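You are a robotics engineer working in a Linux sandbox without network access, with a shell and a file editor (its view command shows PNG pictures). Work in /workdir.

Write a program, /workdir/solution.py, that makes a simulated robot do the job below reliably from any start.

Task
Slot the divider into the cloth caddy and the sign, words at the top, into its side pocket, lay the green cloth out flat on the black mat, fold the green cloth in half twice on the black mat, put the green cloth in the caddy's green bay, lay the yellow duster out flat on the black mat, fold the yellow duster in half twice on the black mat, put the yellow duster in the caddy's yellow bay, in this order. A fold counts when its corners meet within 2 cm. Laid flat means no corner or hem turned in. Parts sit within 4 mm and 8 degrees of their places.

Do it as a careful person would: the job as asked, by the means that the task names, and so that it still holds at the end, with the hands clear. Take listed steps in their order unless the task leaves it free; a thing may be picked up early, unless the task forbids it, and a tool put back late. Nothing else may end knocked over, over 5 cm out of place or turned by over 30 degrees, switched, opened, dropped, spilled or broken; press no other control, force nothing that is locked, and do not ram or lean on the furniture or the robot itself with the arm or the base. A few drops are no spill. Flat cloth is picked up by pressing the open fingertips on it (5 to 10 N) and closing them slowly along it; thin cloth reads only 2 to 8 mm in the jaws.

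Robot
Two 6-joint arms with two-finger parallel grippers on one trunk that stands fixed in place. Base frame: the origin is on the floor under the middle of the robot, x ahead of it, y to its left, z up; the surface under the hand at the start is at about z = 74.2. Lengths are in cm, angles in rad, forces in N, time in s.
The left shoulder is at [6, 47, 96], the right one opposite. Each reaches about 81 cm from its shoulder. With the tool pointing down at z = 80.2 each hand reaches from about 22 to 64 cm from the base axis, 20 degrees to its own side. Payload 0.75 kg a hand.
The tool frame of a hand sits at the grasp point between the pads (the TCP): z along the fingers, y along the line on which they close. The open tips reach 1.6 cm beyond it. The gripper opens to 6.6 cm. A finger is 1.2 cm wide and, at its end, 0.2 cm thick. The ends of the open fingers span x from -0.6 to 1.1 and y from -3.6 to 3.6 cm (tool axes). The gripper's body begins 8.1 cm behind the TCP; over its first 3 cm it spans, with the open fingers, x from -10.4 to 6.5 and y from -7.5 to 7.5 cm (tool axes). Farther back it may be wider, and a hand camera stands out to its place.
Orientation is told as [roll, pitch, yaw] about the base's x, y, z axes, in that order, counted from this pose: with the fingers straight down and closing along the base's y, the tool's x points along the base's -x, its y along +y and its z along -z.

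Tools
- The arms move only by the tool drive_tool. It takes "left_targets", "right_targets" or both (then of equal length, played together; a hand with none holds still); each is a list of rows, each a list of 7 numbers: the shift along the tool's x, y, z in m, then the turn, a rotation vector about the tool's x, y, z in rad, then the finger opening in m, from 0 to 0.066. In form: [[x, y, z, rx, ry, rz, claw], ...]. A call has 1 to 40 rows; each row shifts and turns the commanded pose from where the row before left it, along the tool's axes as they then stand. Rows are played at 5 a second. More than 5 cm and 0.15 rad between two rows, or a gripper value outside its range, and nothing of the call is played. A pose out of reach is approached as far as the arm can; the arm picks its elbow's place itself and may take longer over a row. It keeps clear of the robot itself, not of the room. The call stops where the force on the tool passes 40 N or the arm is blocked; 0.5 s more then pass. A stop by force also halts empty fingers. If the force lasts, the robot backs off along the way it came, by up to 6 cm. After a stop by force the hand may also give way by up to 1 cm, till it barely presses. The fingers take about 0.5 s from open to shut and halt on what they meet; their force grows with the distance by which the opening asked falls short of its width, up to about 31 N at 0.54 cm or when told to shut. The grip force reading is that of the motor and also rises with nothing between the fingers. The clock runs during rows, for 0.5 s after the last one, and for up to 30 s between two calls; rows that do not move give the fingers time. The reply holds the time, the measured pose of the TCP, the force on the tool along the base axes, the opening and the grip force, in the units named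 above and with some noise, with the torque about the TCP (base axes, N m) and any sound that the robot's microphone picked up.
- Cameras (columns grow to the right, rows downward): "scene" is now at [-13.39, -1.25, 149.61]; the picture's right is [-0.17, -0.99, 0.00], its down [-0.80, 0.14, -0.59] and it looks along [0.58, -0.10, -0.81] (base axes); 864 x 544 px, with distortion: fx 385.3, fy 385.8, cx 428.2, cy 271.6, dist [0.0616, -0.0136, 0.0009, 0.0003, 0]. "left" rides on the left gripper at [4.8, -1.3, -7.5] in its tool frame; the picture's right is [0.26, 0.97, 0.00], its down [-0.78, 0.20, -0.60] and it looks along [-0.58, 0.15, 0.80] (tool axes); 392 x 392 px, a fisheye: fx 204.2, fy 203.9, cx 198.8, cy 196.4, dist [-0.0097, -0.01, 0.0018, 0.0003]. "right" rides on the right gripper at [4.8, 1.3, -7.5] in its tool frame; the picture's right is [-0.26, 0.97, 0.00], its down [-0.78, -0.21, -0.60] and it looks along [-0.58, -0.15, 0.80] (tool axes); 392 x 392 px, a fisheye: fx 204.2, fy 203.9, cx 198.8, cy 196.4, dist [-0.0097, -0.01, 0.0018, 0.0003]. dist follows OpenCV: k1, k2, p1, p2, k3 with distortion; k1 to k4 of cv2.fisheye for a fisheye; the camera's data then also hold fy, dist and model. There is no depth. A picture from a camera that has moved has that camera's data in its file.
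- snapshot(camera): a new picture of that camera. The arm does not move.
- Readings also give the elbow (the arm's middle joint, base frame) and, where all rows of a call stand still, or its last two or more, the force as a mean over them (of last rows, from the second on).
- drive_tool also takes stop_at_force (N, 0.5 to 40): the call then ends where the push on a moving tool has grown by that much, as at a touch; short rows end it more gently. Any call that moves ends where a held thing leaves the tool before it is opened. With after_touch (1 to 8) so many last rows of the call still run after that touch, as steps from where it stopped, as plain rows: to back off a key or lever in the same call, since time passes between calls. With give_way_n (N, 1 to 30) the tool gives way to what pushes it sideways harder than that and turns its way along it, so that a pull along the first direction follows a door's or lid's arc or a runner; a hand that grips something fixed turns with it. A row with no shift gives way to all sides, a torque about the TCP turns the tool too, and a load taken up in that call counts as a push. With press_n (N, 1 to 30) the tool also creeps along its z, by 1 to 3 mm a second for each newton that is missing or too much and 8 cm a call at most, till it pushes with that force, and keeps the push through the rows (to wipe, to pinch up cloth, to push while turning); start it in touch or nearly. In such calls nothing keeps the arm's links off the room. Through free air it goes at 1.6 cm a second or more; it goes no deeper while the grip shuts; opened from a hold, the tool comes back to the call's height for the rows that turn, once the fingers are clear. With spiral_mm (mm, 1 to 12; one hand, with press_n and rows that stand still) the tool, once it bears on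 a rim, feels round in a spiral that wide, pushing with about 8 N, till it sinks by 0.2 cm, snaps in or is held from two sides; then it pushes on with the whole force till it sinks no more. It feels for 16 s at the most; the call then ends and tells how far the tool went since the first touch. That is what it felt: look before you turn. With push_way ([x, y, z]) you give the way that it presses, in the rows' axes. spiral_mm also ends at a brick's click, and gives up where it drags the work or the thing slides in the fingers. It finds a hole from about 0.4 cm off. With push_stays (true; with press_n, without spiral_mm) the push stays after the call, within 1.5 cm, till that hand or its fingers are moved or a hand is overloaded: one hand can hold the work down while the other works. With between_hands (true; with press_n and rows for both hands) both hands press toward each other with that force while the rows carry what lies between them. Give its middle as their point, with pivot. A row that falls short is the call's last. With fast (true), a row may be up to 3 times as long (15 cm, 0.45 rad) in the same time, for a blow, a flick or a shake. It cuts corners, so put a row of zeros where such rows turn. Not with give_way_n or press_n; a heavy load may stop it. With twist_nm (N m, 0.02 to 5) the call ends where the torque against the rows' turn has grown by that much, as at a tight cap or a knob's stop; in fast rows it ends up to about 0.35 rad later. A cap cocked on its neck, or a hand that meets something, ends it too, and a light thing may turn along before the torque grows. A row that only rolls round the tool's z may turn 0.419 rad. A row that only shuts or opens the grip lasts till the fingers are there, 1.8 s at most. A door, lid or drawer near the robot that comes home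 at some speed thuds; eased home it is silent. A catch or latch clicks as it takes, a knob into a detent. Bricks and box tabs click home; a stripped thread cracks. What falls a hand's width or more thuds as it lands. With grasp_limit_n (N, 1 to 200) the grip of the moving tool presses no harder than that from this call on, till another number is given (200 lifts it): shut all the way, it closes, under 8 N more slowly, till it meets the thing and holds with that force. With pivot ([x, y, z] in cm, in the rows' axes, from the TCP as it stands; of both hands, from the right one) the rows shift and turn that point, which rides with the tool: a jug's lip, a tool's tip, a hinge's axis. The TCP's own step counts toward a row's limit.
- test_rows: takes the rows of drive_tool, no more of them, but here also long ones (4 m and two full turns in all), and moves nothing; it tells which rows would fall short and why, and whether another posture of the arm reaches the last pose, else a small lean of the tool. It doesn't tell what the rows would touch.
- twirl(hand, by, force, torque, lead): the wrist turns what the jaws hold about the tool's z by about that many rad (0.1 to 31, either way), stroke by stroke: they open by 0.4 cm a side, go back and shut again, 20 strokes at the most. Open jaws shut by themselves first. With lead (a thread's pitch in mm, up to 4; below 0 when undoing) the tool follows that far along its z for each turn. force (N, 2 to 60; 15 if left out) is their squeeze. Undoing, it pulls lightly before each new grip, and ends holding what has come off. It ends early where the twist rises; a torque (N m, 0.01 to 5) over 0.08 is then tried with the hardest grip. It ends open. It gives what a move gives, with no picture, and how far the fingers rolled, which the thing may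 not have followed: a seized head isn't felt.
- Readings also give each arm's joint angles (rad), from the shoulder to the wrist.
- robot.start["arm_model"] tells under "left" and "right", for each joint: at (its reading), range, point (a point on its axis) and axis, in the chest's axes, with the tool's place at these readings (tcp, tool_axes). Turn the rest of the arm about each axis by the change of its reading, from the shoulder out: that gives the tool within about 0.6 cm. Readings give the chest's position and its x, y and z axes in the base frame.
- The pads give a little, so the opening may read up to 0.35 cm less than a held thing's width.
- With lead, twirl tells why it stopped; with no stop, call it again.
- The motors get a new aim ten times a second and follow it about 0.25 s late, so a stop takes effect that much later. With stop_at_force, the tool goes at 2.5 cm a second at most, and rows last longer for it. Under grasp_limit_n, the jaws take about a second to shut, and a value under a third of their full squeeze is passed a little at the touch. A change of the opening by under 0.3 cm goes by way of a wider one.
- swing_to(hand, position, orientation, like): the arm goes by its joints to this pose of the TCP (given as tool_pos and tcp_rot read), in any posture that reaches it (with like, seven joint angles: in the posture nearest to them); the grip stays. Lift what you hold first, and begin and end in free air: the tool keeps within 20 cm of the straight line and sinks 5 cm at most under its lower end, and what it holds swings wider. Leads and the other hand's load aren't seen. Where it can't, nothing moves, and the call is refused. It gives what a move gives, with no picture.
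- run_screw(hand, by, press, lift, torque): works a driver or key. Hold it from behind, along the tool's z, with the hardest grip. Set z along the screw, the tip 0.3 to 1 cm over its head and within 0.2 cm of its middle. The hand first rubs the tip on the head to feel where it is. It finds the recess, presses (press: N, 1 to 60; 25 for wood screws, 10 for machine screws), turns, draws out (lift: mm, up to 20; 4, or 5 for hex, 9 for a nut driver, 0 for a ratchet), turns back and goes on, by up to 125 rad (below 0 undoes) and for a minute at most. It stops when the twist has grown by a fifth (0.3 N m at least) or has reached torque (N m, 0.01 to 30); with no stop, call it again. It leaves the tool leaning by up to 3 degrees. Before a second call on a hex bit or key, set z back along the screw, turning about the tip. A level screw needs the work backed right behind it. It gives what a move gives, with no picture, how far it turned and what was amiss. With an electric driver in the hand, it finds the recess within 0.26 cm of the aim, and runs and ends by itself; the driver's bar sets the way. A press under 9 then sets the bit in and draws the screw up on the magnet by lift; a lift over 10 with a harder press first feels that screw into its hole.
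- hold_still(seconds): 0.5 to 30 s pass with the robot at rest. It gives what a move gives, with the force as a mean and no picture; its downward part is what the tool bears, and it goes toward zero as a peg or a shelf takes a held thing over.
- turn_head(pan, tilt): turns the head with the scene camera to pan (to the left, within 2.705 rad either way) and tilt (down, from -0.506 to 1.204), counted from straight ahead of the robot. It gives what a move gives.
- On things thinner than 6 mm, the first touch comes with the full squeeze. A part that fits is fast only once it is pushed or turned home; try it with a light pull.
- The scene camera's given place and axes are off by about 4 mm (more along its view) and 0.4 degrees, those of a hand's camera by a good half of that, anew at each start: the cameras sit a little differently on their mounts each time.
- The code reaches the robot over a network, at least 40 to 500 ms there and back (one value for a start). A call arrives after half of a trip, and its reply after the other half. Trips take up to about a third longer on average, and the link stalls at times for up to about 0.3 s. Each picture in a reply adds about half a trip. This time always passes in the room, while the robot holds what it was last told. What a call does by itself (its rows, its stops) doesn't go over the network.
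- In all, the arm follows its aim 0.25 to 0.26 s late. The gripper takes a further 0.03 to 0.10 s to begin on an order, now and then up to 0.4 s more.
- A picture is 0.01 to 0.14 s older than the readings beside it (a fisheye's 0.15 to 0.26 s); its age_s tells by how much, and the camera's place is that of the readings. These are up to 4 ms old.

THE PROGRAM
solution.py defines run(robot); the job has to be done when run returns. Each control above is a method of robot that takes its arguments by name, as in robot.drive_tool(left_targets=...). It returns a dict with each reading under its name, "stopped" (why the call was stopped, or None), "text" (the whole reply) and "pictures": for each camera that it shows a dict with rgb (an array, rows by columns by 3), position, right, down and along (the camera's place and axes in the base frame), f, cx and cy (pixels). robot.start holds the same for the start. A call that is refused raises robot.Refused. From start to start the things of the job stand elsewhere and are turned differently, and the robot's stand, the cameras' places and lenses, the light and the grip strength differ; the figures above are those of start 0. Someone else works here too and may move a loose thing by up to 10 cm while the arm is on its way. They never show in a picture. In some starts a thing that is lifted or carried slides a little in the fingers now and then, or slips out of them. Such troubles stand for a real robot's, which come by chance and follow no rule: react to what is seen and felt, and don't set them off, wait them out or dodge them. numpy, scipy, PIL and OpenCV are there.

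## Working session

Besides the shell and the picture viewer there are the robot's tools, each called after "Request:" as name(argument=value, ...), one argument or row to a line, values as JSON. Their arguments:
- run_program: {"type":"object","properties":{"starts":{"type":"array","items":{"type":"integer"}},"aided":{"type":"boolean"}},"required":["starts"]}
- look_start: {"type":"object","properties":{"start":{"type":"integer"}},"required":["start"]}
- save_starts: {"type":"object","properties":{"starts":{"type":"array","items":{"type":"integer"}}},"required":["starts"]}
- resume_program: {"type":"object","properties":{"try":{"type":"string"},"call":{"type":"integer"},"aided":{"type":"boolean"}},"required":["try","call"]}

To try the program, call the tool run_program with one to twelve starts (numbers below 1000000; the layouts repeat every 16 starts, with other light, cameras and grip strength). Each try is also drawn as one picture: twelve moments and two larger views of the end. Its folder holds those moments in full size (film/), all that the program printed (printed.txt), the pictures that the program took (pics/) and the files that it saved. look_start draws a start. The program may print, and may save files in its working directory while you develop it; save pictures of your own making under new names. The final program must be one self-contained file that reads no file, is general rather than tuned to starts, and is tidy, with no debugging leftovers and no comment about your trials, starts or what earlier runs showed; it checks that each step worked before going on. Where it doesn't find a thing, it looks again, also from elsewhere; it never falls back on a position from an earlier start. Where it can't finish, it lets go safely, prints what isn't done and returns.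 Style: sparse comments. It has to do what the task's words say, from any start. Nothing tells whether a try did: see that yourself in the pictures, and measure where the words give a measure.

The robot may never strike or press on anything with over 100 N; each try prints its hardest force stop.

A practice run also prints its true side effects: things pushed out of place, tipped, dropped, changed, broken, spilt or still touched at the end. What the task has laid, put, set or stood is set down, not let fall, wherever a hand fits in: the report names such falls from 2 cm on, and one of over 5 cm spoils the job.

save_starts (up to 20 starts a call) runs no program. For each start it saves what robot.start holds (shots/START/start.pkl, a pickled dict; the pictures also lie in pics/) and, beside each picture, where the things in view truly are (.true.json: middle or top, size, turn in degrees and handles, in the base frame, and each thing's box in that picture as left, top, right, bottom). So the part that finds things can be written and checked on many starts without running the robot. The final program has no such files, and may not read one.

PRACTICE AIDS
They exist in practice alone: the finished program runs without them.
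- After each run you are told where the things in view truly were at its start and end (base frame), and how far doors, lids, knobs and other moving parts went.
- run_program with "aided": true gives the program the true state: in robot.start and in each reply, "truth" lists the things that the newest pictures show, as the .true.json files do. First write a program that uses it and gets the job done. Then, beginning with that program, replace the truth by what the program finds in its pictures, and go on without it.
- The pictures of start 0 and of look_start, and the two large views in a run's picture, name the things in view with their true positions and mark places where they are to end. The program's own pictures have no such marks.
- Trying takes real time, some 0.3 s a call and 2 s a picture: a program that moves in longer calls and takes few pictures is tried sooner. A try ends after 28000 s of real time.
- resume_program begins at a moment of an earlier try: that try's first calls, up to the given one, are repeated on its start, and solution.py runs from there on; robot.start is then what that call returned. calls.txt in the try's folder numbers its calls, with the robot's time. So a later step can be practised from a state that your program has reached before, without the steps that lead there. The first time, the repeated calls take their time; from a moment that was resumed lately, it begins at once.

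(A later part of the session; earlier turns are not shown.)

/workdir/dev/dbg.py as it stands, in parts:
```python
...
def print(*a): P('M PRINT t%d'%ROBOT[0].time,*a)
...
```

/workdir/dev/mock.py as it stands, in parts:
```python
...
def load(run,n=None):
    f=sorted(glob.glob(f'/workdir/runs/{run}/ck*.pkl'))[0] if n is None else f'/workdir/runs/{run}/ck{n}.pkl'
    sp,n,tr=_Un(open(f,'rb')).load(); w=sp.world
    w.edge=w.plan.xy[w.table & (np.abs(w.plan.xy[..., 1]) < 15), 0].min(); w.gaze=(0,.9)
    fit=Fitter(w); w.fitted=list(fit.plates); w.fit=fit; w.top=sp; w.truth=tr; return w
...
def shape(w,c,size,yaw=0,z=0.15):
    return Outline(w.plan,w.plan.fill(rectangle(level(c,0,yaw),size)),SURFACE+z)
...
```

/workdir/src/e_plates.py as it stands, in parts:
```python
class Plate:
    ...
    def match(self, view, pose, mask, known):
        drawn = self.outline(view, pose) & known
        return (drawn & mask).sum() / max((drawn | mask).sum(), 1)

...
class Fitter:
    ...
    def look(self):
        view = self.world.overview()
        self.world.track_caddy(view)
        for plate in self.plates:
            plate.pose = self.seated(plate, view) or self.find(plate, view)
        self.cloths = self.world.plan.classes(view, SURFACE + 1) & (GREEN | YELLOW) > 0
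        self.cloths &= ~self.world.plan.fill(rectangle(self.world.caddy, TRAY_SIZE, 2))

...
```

View /workdir/v/a.png

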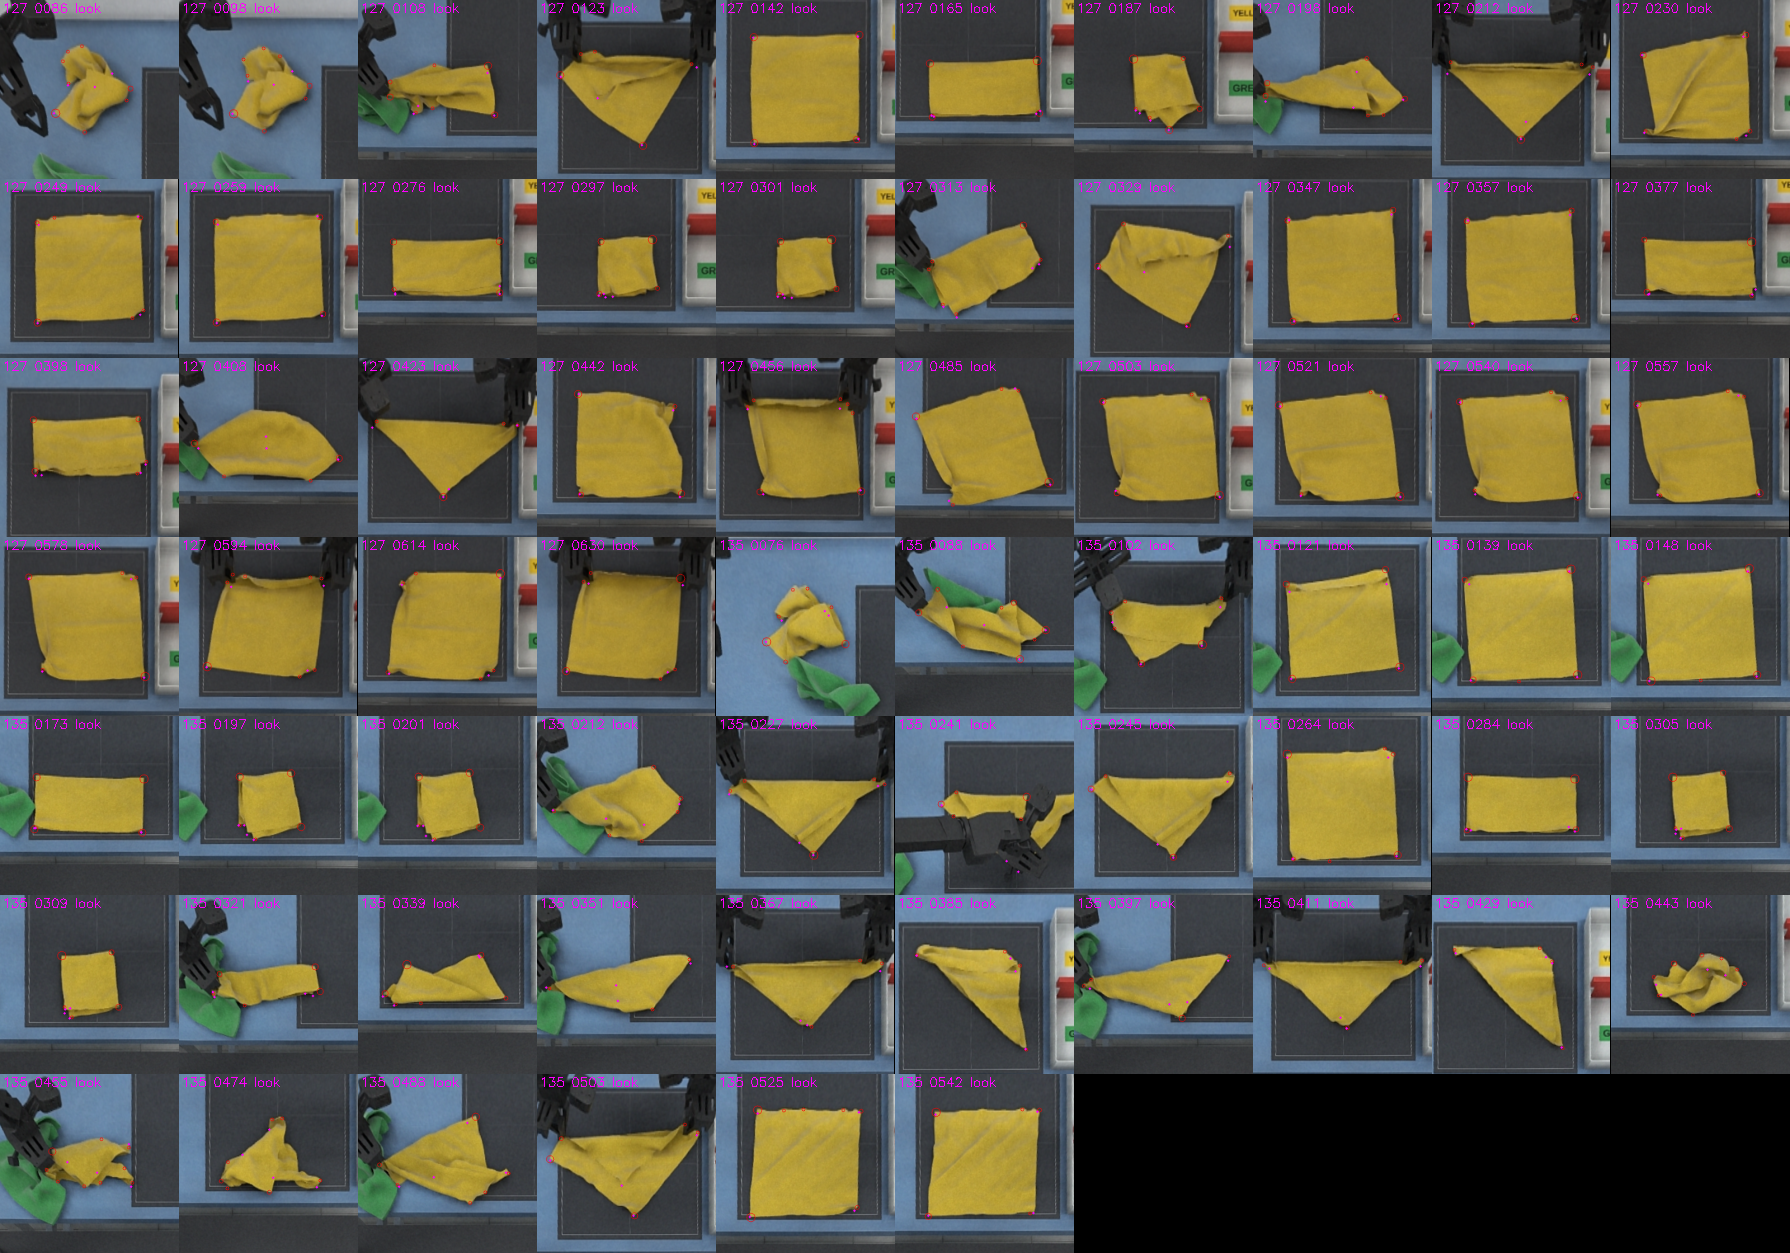

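View /workdir/v/b.png

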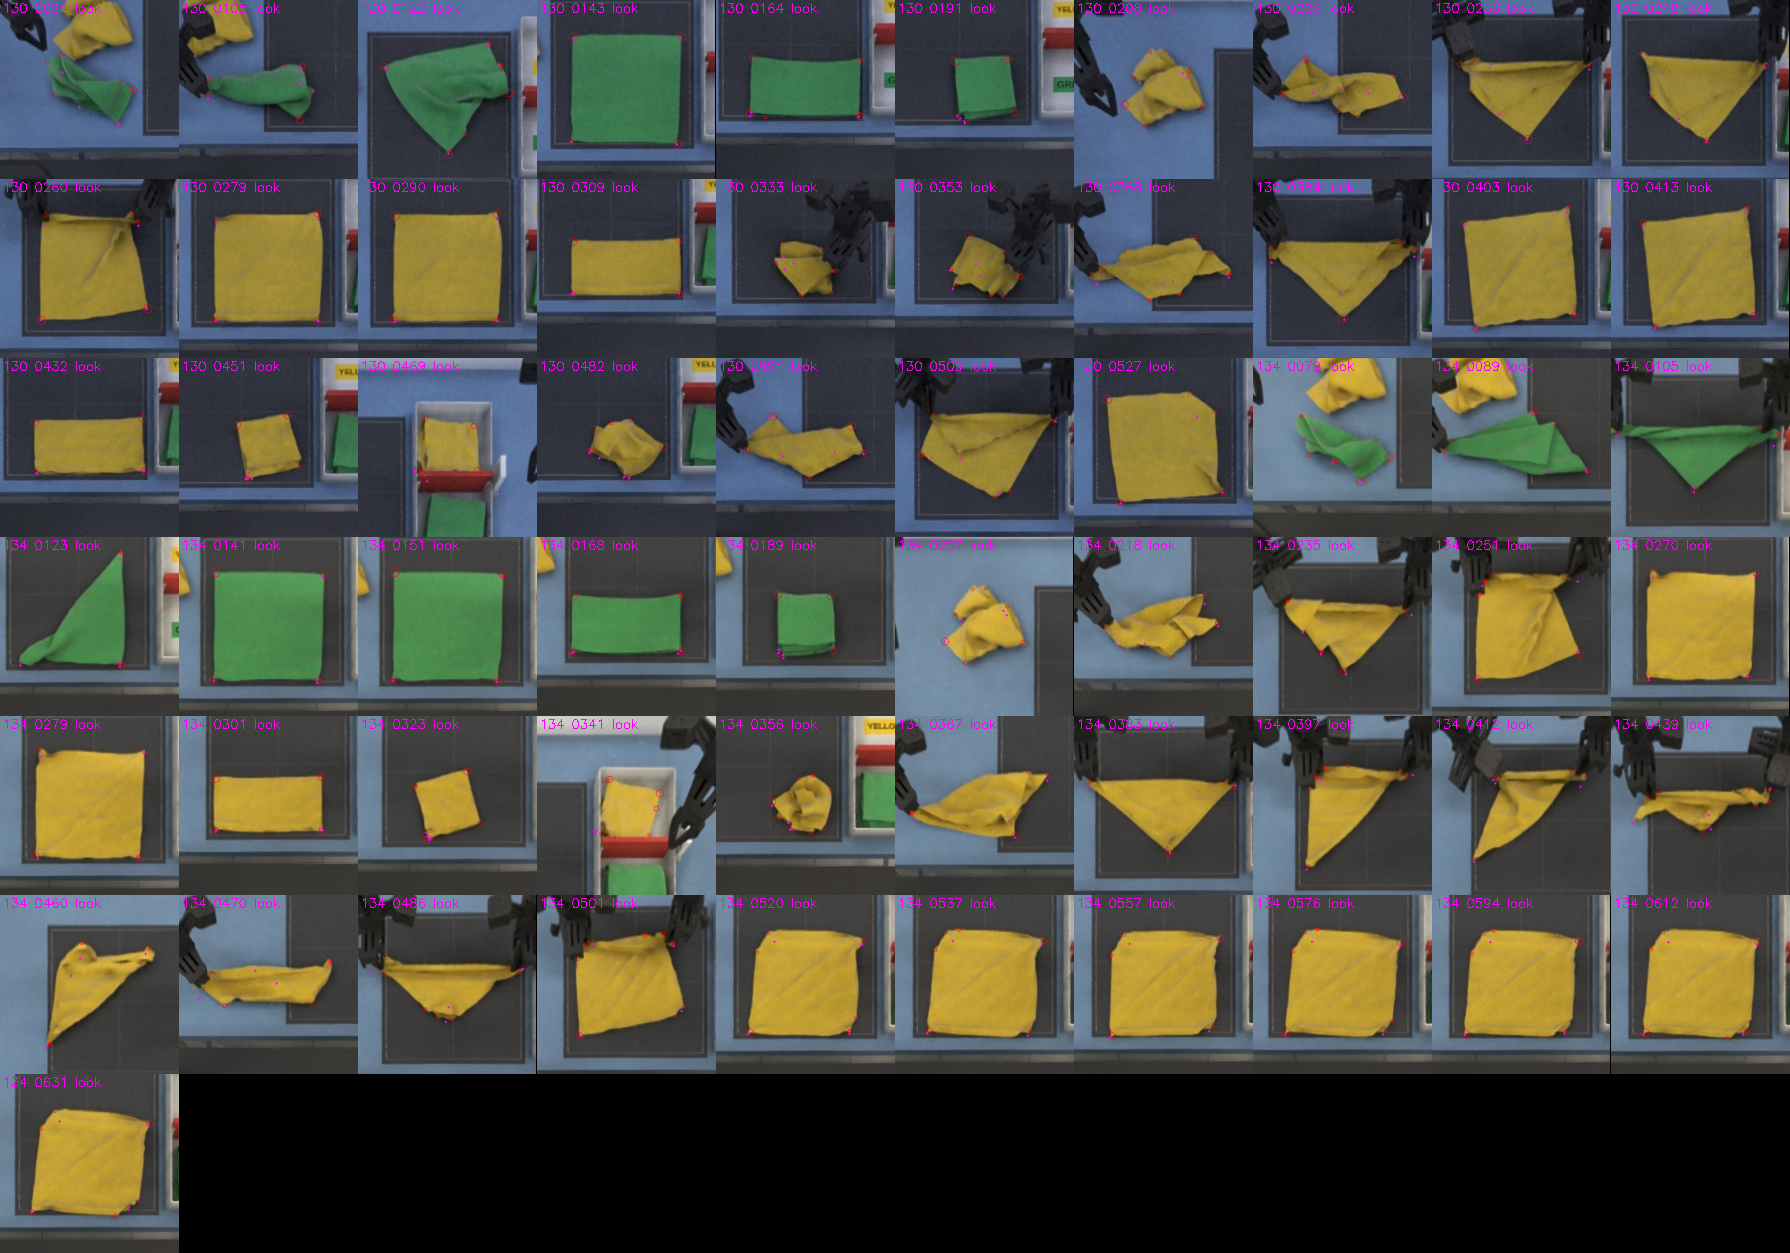

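```bash
cd /workdir; python - <<'E'
import glob,cv2,numpy as np,os,re
def m(fs,cols,S,out):
    rows=-(-len(fs)//cols); o=np.zeros((rows*S,cols*S,3),np.uint8)
    for k,f in enumerate(fs):
        im=cv2.imread(f); s=S/max(im.shape[:2]); im=cv2.resize(im,None,fx=s,fy=s,interpolation=cv2.INTER_AREA)[:S,:S].copy()
        cv2.putText(im,f.split('start')[1][:3]+' '+os.path.basename(f)[1:5],(2,12),0,0.42,(255,0,255),1)
        o[k//cols*S:k//cols*S+im.shape[0],k%cols*S:k%cols*S+im.shape[1]]=im
    cv2.imwrite(out,o)
a=sorted(glob.glob('runs/096_start133/d*look.png'))[:27]
b=sorted(glob.glob('runs/096_start125/d*look.png'))
m(a+b,10,178,'v/a.png')
E
sed -n '/LOOK 398/,/LOOK 447/p' runs/096_start133/log.txt | cut -c1-220; echo; sed -n '/t675/,$p' runs/096_start125/log.txt | cut -c1-220 | head -60
```

```text
LOOK 398 t 774.6 wall 2100 held [] area 0.97 (0.91, [[54.3, -19.6, 79.4], [29.6, -17.7, 74.8], [29.9, 8.4, 74.3], [54.6, 6.0, 75.7]]) apart [34.3, 6.2]
   locate left [-0.18 -0.46]
   locate right [-0.11  0.37]
   nip 11.0 [0.24, 0.77] [32.9, 32.2]
   pinched left 0.24 at [30.59  6.76] [ 0.27 -0.14  0.42] [ 2.  -0.8 14.2] 797.2
   pinched right 0.77 at [ 29.6  -16.17] [0.18 0.08 0.2 ] [ 1.7  1.6 11. ] 797.2
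   locate right [0. 0.]
   nip 10.0 [0.24] [12.7]
   pinched right 0.24 at [ 29.6  -16.17] [-0.07 -0.21  0.25] [ 0.  -0.5 11.3] 817.7
   > spread 417
LOOK 426 t 838.6 wall 2210 held [] area 0.97 (0.92, [[50.4, -22.4, 78.0], [26.4, -16.2, 74.1], [29.6, 9.0, 74.4], [53.8, 3.6, 75.7]]) apart [35.1, 6.9]
   locate left [-0.96  0.12]
M PRINT t842 yellow duster: it is not where it was seen
   > carry_on 429
LOOK 433 t 847.5 wall 2222 held [] area 0.97 (0.92, [[50.4, -22.4, 78.0], [26.4, -16.2, 74.1], [29.6, 9.0, 74.4], [53.8, 3.6, 75.7]]) apart [35.6, 6.5]
   locate left [-1.06  0.07]
M PRINT t851 yellow duster: it is not where it was seen
   > carry_on 436
LOOK 440 t 856.6 wall 2232 held [] area 0.97 (0.92, [[50.5, -22.3, 77.5], [26.4, -16.2, 74.1], [29.6, 9.0, 74.4], [53.8, 3.6, 75.7]]) apart [35.7, 6.5]
   locate left [-0.93 -0.06]
M PRINT t860 yellow duster: it is not where it was seen
   > carry_on 443
LOOK 447 t 865.6 wall 2240 held [] area 0.97 (0.92, [[50.5, -22.3, 77.5], [26.4, -16.2, 74.1], [29.6, 9.0, 74.4], [53.8, 3.6, 75.7]]) apart [35.4, 6.7]

M PRINT t675 yellow duster: it is not where it was seen
   > carry_on 338
   ! 340 679.9 ['stopped in row 12 (right hand): the held thing left the tool; the commanded pose is now the measured one'] 
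M PRINT t679 yellow duster: it slipped
   > carry_on 340
M SNAG left 346
M PRINT t688 yellow duster: it has caught on a finger; it is laid out again
   > unhook 346
   > draw_out 346
LOOK 349 t 697.0 wall 1446 held ['left'] area 0.3 (0.29, [[36.6, 35.9, 75.4], [36.4, 12.8, 75.8], [37.6, 8.6, 74.6], [30.2, 11.6, 74.3]]) apart [2.1, 14.9]
   locate right [-0.3  0. ]
   nip 11.0 [0.19] [14.7]
   pinched right 0.19 at [31.37 13.01] [ 0.83 -0.42  0.46] [ 3.3  0.9 11.6] 717.3
   nip 11 [0.19] [31.1]
M PRINT t742 yellow duster: it holds fast to the finger
   > carry_on 363
LOOK 366 t 746.5 wall 1619 held ['right'] area 0.25 (0.24, [[33.6, 16.2, 74.3], [35.2, 14.0, 74.3], [34.3, 11.5, 74.3], [36.0, -2.6, 80.6]]) apart [24.0, 1.4]
   locate left [-0.96 -0.54]
   nip 11.0 [1.02] [18.8]
   pinched left 1.02 at [41.84 18.52] [-0.04 -0.34  0.46] [ 1.7 -2.5 11.5] 761.0
   > spread 375
LOOK 384 t 778.2 wall 1725 held ['right', 'left'] area 0.49 (0.46, [[41.7, 12.2, 76.0], [49.2, 16.3, 75.2], [34.2, 6.1, 74.6], [54.2, -10.0, 79.1]]) apart [0.4, 0.5]
   locate right [-0.11 -0.03]
   nip 11.0 [0.0] [24.8]
   pinched right 0.0 at [35.8   7.42] [-0.93  0.69  0.33] [-0.2 -0.3  1.8] 796.0
M PRINT t796 yellow duster: it slipped
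   > carry_on 394
LOOK 397 t 800.8 wall 1821 held ['left'] area 0.48 (0.46, [[42.0, 12.5, 76.1], [49.5, 16.5, 75.2], [34.3, 6.8, 74.5], [54.2, -10.6, 75.9]]) apart [0.5, 14.1]
   locate right [-0.13 -0.  ]
   nip 11.0 [0.18] [31.3]
   pinched right 0.18 at [36.34  8.45] [0.29 0.43 0.36] [ 3.5  6.5 11.1] 820.4
   > spread 406
M SNAG left 419
M PRINT t846 yellow duster: it has caught on a finger; it is laid out again
   > unhook 419
   > draw_out 419
LOOK 422 t 855.3 wall 2109 held ['left'] area 0.28 (0.3, [[39.8, 27.4, 74.1], [38.4, 30.0, 74.1], [40.2, 15.2, 74.9], [46.9, 12.3, 75.2]]) apart [0.5, 15.5]
M PRINT t855 yellow duster: it is out of reach
   > carry_on 422
M SNAG left 428
M PRINT t862 yellow duster: it has caught on a finger; it is laid out again
   > unhook 428
   > draw_out 428
LOOK 431 t 871.8 wall 2145 held ['left'] area 0.28 (0.3, [[39.3, 27.6, 74.1], [38.1, 30.5, 74.1], [41.1, 16.2, 74.5], [45.3, 13.5, 74.3]]) apart [0.5, 15.7]
M PRINT t871 yellow duster: it is out of reach
   > carry_on 431
M SNAG left 437
M PRINT t879 yellow duster: it has caught on a finger; it is laid out again
   > unhook 437
   > draw_out 437
LOOK 440 t 888.2 wall 2181 held ['left'] area 0.28 (0.3, [[39.7, 27.1, 74.1], [38.7, 30.5, 74.1], [42.2, 16.1, 74.6], [44.2, 13.4, 74.3]]) apart [0.5, 16.0]
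M PRINT t888 yellow duster: it is out of reach
   > carry_on 440
M SNAG left 446
M PRINT t895 yellow duster: it has caught on a finger; it is laid out again
   > unhook 446
   > draw_out 446
LOOK 449 t 904.4 wall 2218 held ['left'] area 0.28 (0.3, [[40.2, 26.8, 74.1], [38.9, 30.3, 74.1], [42.2, 17.2, 76.4], [45.4, 12.7, 74.6]]) apart [0.5, 16.3]
M PRINT t904 yellow duster: it is out of reach
   > carry_on 449
```

View /workdir/v/a.png

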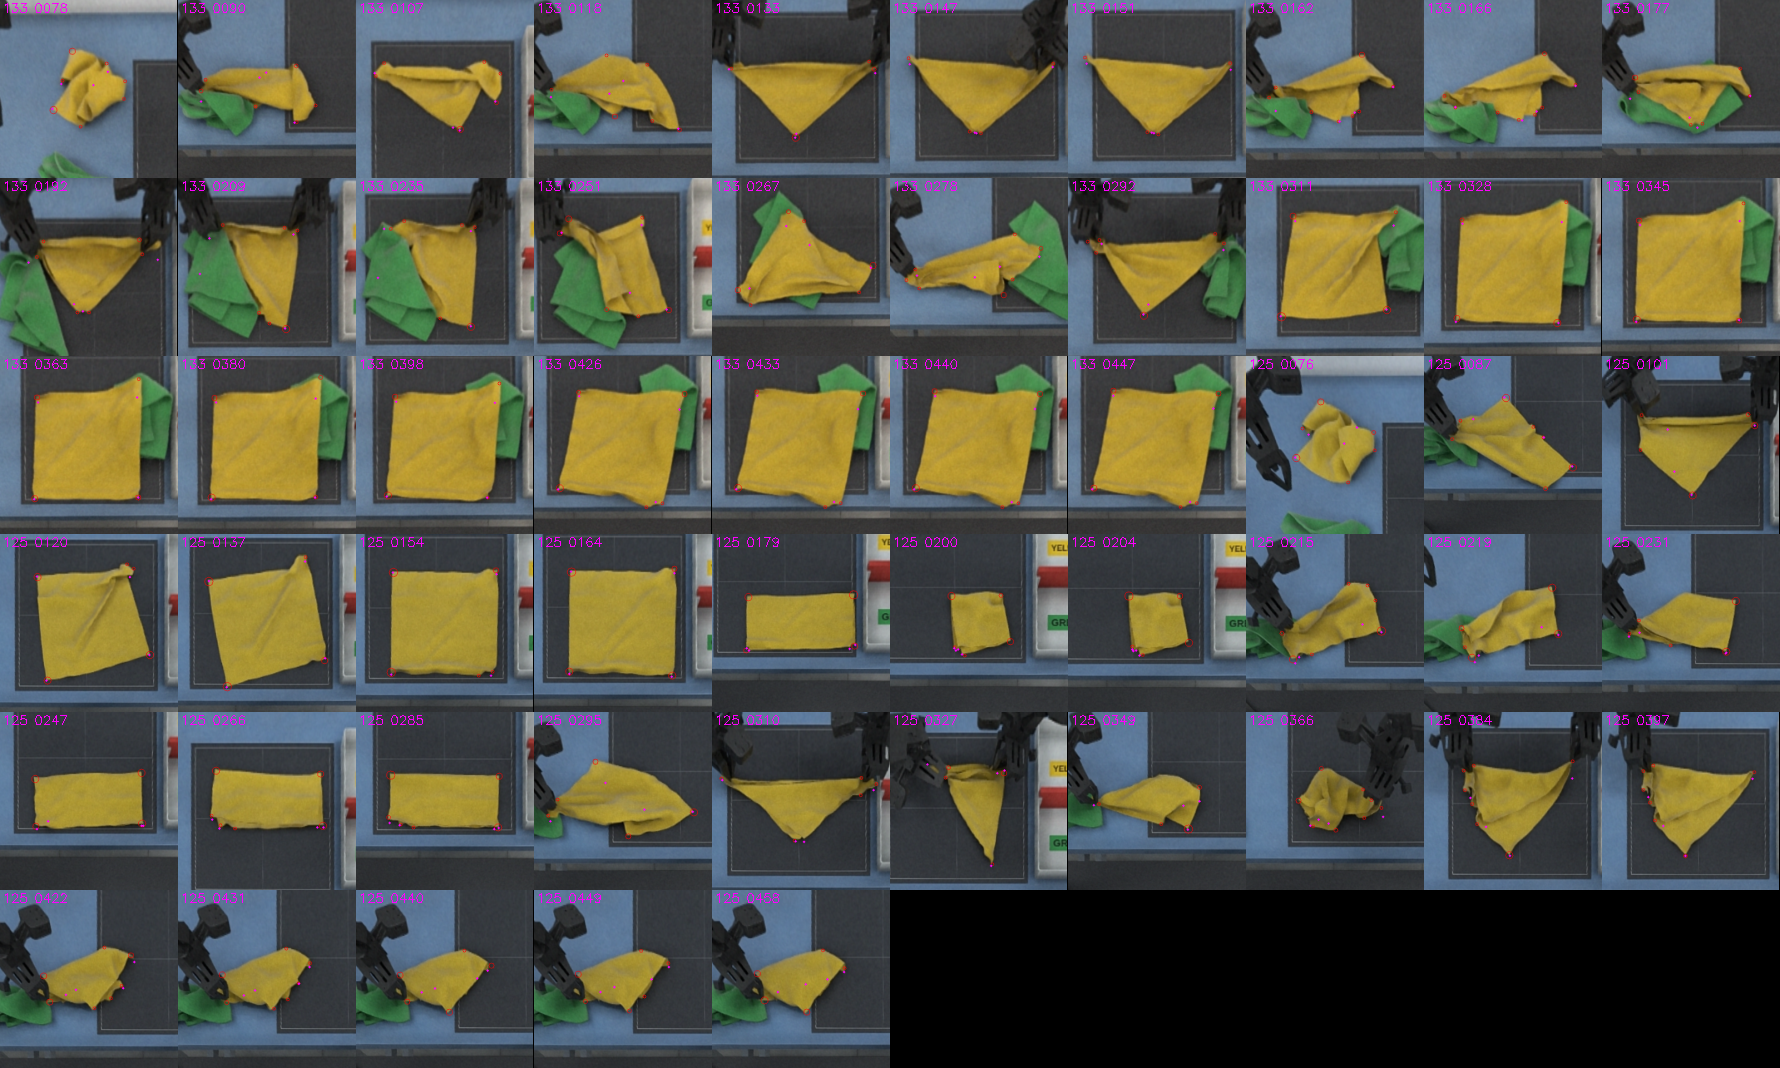

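```bash
cd /workdir; for r in $(ls runs | sed 's/_start.*//' | sort -u | tail -45); do n=$(ls -d runs/${r}_* | wc -l); l=$(cat runs/${r}_*/log.txt 2>/dev/null | grep -c '^LOOK'); y=$(cat runs/${r}_*/log.txt 2>/dev/null | grep -c '^M y'); g=$(cat runs/${r}_*/log.txt 2>/dev/null | grep -c '^M g'); echo "$r n=$n looks=$l y=$y g=$g"; done | grep -v 'looks=0' | tr '\n' ';'; echo; ls dev | tr '\n' ' '; sed -n '/LOOK 447/,/LOOK 5[0-9][0-9]/p' runs/096_start124/log.txt | cut -c1-240 | head -40
```

```text
052 n=1 looks=1 y=1 g=0;053 n=1 looks=1 y=0 g=1;054 n=1 looks=1 y=0 g=1;055 n=1 looks=2 y=2 g=0;056 n=1 looks=1 y=0 g=0;057 n=1 looks=1 y=0 g=0;058 n=1 looks=1 y=0 g=0;059 n=1 looks=1 y=0 g=0;060 n=1 looks=1 y=0 g=1;061 n=1 looks=2 y=2 g=0;062 n=1 looks=2 y=0 g=2;063 n=1 looks=2 y=2 g=0;064 n=1 looks=2 y=0 g=2;065 n=1 looks=2 y=2 g=0;066 n=1 looks=1 y=0 g=1;067 n=1 looks=1 y=0 g=1;068 n=1 looks=1 y=1 g=0;069 n=1 looks=1 y=0 g=1;070 n=1 looks=1 y=1 g=0;071 n=1 looks=1 y=0 g=1;072 n=1 looks=1 y=1 g=0;073 n=1 looks=1 y=0 g=1;074 n=1 looks=1 y=1 g=0;075 n=1 looks=1 y=0 g=1;076 n=1 looks=1 y=1 g=0;077 n=1 looks=2 y=0 g=2;078 n=1 looks=2 y=0 g=2;079 n=1 looks=2 y=0 g=2;080 n=1 looks=2 y=0 g=3;081 n=1 looks=2 y=3 g=0;082 n=1 looks=3 y=0 g=4;083 n=1 looks=3 y=4 g=0;084 n=1 looks=2 y=0 g=3;085 n=1 looks=2 y=2 g=0;086 n=12 looks=347 y=97 g=83;087 n=1 looks=3 y=0 g=3;088 n=12 looks=347 y=53 g=82;089 n=12 looks=391 y=57 g=121;090 n=1 looks=1 y=0 g=5;091 n=1 looks=1 y=0 g=0;093 n=1 looks=1 y=0 g=0;095 n=1 looks=1 y=0 g=0;096 n=12 looks=439 y=50 g=64;
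above.pkl calib.pkl dbg.py dbg_old.py e.py e1.py ed.py f2.py f3.py flats.py lint.py looks.py m.py mm.py mock.py old p_c.py p_calib.py p_contact.py p_e.py p_g.py p_h.py p_k.py p_look.py p_o.py p_plates.py p_play.py p_r.py p_r0.py p_s.py p_t.py p_u.py p_v.py p_w.py p_x.py p_y.py p_z.py q.sh queue.txt r.sh resume.txt s.sh stows.py t1.py t10.py t11.py t12.py t2.py t3.py t4.py t5.py t6.py t7.py t8.py t9.py t_ap.py t_bar.py t_bar2.py t_bar3.py t_c.py t_edge.py t_f.py t_f2.py t_k.py t_m.py t_n.py t_p.py t_q.py t_r.py t_s.py t_s2.py t_u.py t_w.py t_x.py util.py x.py x10.py x11.py x12.py x13.py x14.py x15.py x16.py x17.py x18.py x2.py x3.py x4.py x5.py x6.py x7.py x8.py x9.py LOOK 447 t 863.2 wall 2066 held [] area 1.01 (1.0, [[55.6, -19.8, 75.0], [56.9, 8.0, 74.7], [29.8, 9.0, 74.5], [28.0, -18.5, 74.7]]) apart [33.3, 9.8]
M g flat0 447 t863 open 1.00 sides [27.6 27.8 27.1 27.6] z [0.8 0.5 0.3 0.5] box [28.22 28.49] 0.983 at [-5.1  1.2]
M   short [0.71 0.27 0.3  0.85]
   locate left [ 0.1  -0.03]
   locate right [0.01 0.02]
   nip 11.0 [0.4, 0.35] [20.2, 33.1]
   pinched left 0.4 at [42.62  6.85] [0.11 0.   0.2 ] [-0.7  0.1 13.1] 884.7
   pinched right 0.35 at [ 41.65 -16.95] [-0.23 -0.19  0.26] [0.6 0.5 9.1] 884.7
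   ! 463 886.9 ['stopped in row 3 (left hand): the force on the tool passed its limit at 40 N (the readings are from after the stop); the commanded pose is now the measured one'] 
M PRINT t886 green cloth: stopped in row 3 (left hand): the force on the tool passed its limit at 40 N (the readings are from after the stop); the commanded pose is now the measured one
   ! 464 889.0 ['stopped in row 8 (right hand): the force on the tool passed its limit at 43 N (the readings are from after the stop); the commanded pose is now the measured one'] 
   ! 465 890.4 ['stopped in row 4 (right hand): the force on the tool passed its limit at 40 N (the readings are from after the stop); the commanded pose is now the measured one'] 
LOOK 469 t 905.7 wall 2150 held [] area 0.5 (0.49, [[36.8, -20.2, 74.5], [52.1, -1.0, 74.7], [30.6, 7.1, 74.6], [36.4, -20.1, 75.3]]) apart [32.5, 11.0]
M g f1 469 t905 WORST 23.0 [21.5 -8.1  0.1] [-0.4  0.1  0.8] box [20.49 28.06] 0.681 at [-8.7 -2. ]
M PRINT t905 green cloth: it does not lie folded on the mat; it is laid out again
   locate left [0.24 0.06]
   locate right [-0.17  0.09]
   ! 478 918.9 ['stopped in row 8 (right hand): the held thing left the tool; the commanded pose is now the measured one'] 
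   nip 11.0 [0.55, 0.53] [3.5, 22.5]
   pinched left 0.55 at [30.13  6.04] [1.29 0.45 0.15] [ 3.6 -4.9  9.3] 932.6
   pinched right 0.53 at [ 35.94 -18.55] [0.35 0.93 0.46] [ 0.4 -2.5 14.3] 932.6
   > spread 481
   ! 482 935.2 ['stopped in row 5 (left hand): the held thing left the tool; the commanded pose is now the measured one'] 
M PRINT t935 green cloth: it slipped
   > carry_on 482
   > draw_out 484
LOOK 490 t 953.6 wall 2238 held [] area 0.37 (0.37, [[37.5, 5.7, 74.5], [47.7, -5.4, 74.7], [30.7, 10.4, 74.5], [32.9, -12.9, 75.4]]) apart [32.3, 8.2]
   locate left [-0.09 -0.21]
   nip 11.0 [0.26] [32.9]
   pinched left 0.26 at [30.39  9.19] [0.43 0.14 0.12] [ 3.5 -0.5 11.7] 967.9
   > draw_out 499
   ! 500 971.0 ['stopped in row 6 (left hand): the force on the tool passed its limit at 52 N (the readings are from after the stop); the commanded pose is now the measured one'] 
M PRINT t971 green cloth: stopped in row 6 (left hand): the force on the tool passed its limit at 52 N (the readings are from after the stop); the commanded pose is now the measured one
   > carry_on 500
   > draw_out 501
   ! 502 974.0 ['stopped in row 4 (left hand): the force on the tool passed its limit at 48 N (the readings are from after the stop); the commanded pose is now the measured one'] 
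   ! 504 976.3 ['stopped in row 4 (left hand): the force on the tool passed its limit at 40 N (the readings are from after the stop); the commanded pose is now the measured one'] 
   ! 505 977.7 ['stopped in row 4 (left hand): the force on the tool passed its limit at 40 N (the readings are from after the stop); the commanded pose is now the measured one'] 
LOOK 509 t 988.8 wall 2287 held [] area 0.34 (0.35, [[37.5, 6.3, 74.5], [47.7, -5.0, 74.7], [41.2, 14.4, 75.2], [31.4, -9.3, 77.1]]) apart [28.7, 8.0]
```

```bash
cd /workdir; cat > dev/y1.py <<'E'
import glob,re,numpy as np,pickle,sys,collections
rows=[]
for d in sorted(glob.glob('runs/08[689]_*')+glob.glob('runs/096_*')+sum([glob.glob(f'runs/{r}_*') for r in sys.argv[1:]],[])):
    try: L=open(d+'/log.txt').read().split('\n')
    except: continue
    looks=[]
    for l in L:
        if l.startswith('LOOK'):
            m=re.match(r"LOOK (\d+) t ([\d.]+).*held \[(.*?)\] area ([\d.]+) \(([\d.]+), (\[\[.*?\]\])",l)
            if not m: looks.append(None); continue
            n=int(m[1]); f=glob.glob(f'{d}/h*{n:03d}_look.pkl')
            looks.append(dict(n=n,t=float(m[2]),held=m[3].count("'")//2,area=float(m[4]),open=float(m[5]),c=np.array(eval(m[6])),pin=[],lines=[],d=d[5:]))
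        elif looks and looks[-1]:
            looks[-1]['lines'].append(l)
            m=re.match(r"\s+pinched (\w+) ([\d.]+) at \[\s*([-\d.]+)\s+([-\d.]+)",l)
            if m: looks[-1]['pin'].append((m[1],float(m[2]),np.array([float(m[3]),float(m[4])])))
    for a,b in zip(looks,looks[1:]):
        if a and b: rows.append((a,b))
pickle.dump(rows,open('dev/trans.pkl','wb'))
def col(a): return 'y' if a['c'][:,2].min()<74.42 else 'g'
st=collections.defaultdict(list)
for a,b in rows:
    if len(a['pin'])>=2 and a['pin'][0][0]!=a['pin'][1][0] and not any(re.match(r'M . f[12]',l) for l in b['lines']+a['lines']) and a['area']>0.48:
        mid=(a['pin'][0][2]+a['pin'][1][2])/2; cen=a['c'][:,:2].mean(0); v=mid-cen
        ang=np.degrees(np.arctan2(v[1],v[0])); k='far' if abs(ang)<45 else 'near' if abs(ang)>135 else 'left' if ang>0 else 'right'
        sq=any('flat' in l for l in b['lines'])
        st[col(a),'hi' if a['area']>0.8 else 'lo',k,'held' if a['held'] else ''].append((a['open'],b['open'],sq,b['held']))
for k in sorted(st):
    v=st[k]; print(k,len(v),'sq %d'%sum(x[2] for x in v),' '.join('%d>%d%s%s'%(100*x[0],100*x[1],'*'*x[2],'h'*(x[3]>0)) for x in v))
E
python dev/y1.py
```

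```text
('g', 'hi', 'far', '') 5 sq 5 86>100* 88>100* 98>100* 94>97* 87>98*
('g', 'hi', 'left', '') 3 sq 0 96>50 94>47h 85>80h
('g', 'hi', 'near', '') 16 sq 9 87>87 87>88 88>84 92>99* 100>52 85>98* 97>98* 84>100* 88>100* 82>73h 84>100* 79>100* 86>100* 88>98* 92>93 93>91
('g', 'hi', 'near', 'held') 6 sq 5 80>100* 90>96* 95>100* 91>100* 82>100* 82>89
('g', 'lo', 'far', '') 6 sq 4 67>98* 51>53 53>56 50>100* 73>98* 50>99*
('g', 'lo', 'left', '') 9 sq 6 55>100* 73>99* 50>49 66>90h 51>100* 55>79 55>99* 52>100* 68>99*
('g', 'lo', 'left', 'held') 11 sq 7 52>100 55>98* 63>100* 46>88 45>99* 51>100* 52>63 66>100* 45>76h 53>100* 49>100*
('g', 'lo', 'near', '') 5 sq 3 48>67 55>100* 78>97* 52>51 49>98*
('g', 'lo', 'near', 'held') 8 sq 3 44>100* 67>97* 71>75h 75>72h 64>91h 72>100 73>92 61>100*
('g', 'lo', 'right', '') 6 sq 5 60>100* 51>100* 51>100* 55>100* 50>62h 77>100*
('g', 'lo', 'right', 'held') 18 sq 11 47>55 71>64h 55>100* 47>87 50>96* 47>95h 52>100* 49>100* 43>100* 52>94 48>100* 56>100* 47>100* 50>100* 46>100* 47>54h 53>100* 44>47h
('y', 'hi', 'far', '') 22 sq 7 100>100* 92>96 96>97* 93>96* 93>96* 89>85 87>86h 86>91 92>95* 100>70 92>99* 82>94* 91>91 92>93 93>93 91>87h 89>85 89>90 90>89 90>90 90>88 88>85
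('y', 'hi', 'left', '') 1 sq 0 93>51
('y', 'hi', 'near', '') 33 sq 12 87>96* 94>95 78>100* 89>94h 96>98* 85>93* 93>95* 84>95* 91>92 87>95h 85>87 91>96* 97>99* 83>97* 85>98* 85>93 93>95* 91>92 93>93 93>84h 85>89 89>90 82>92 92>92 93>93 91>92 89>90 90>89 89>90 90>90 90>91 91>88 87>97*
('y', 'hi', 'near', 'held') 7 sq 4 83>95* 86>93* 81>89h 89>97* 80>91 84>91 83>94*
('y', 'lo', 'far', '') 4 sq 0 70>72h 79>79h 80>88 72>91h
('y', 'lo', 'far', 'held') 1 sq 0 47>39h
('y', 'lo', 'left', '') 10 sq 7 49>47 57>96* 66>96* 64>86h 47>60 67>100* 52>98* 55>100* 66>96* 51>97*
('y', 'lo', 'left', 'held') 11 sq 5 66>72h 48>97* 52>85 42>54h 51>99* 59>62h 53>66h 57>98* 46>85 66>98* 59>95*
('y', 'lo', 'near', '') 10 sq 3 69>95* 63>63h 64>96* 76>66h 80>94 77>78h 79>92 60>69 81>96* 61>82h
('y', 'lo', 'near', 'held') 7 sq 2 66>72h 61>69h 79>81h 76>99* 51>50h 71>93* 73>89
('y', 'lo', 'right', '') 3 sq 1 59>98* 50>50 51>50
('y', 'lo', 'right', 'held') 11 sq 5 50>53h 49>96* 49>97* 50>100 45>93 50>91* 43>89 47>41h 53>96* 46>96* 48>50h
```

```bash
cd /workdir; cat > dev/y2.py <<'E'
import pickle,glob,cv2,numpy as np,sys,re
rows=pickle.load(open('dev/trans.pkl','rb'))
sel=[(a,b) for a,b in rows if a['c'][:,2].min()<74.42 and a['area']>0.8 and len(a['pin'])>=2 and not any(re.match(r'M . f[12]',l) for l in b['lines']+a['lines']) and not a['held']]
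S=222; cols=8; out=np.zeros((-(-len(sel)//cols)*S,cols*S,3),np.uint8)
for k,(a,b) in enumerate(sel):
    f=[f for f in glob.glob(f"runs/{a['d']}/d*look.png") if int(re.findall(r'd(\d+)_',f.split('/')[-1])[0])==a['n']]
    if not f: continue
    im=cv2.resize(cv2.imread(f[0])[35:285,35:285],(S,S),interpolation=cv2.INTER_AREA)
    cen=a['c'][:,:2].mean(0)
    for _,w,p in a['pin']:
        q=(S/2-(p-cen)[::-1]*S/35.9).astype(int); cv2.putText(im,'%.2f'%w,(int(np.clip(q[0]-15,0,S-35)),int(np.clip(q[1],22,S-2))),0,0.42,(255,0,0),1)
    cv2.putText(im,'%s %d %d>%d%s'%(a['d'][-3:],a['n'],100*a['open'],100*b['open'],'*'*any('flat' in l for l in b['lines'])),(2,12),0,0.45,(255,0,255),1)
    out[k//cols*S:k//cols*S+S,k%cols*S:k%cols*S+S]=im
cv2.imwrite('v/a.png',out); print(len(sel))
E
python dev/y2.py
```

```text
56
```

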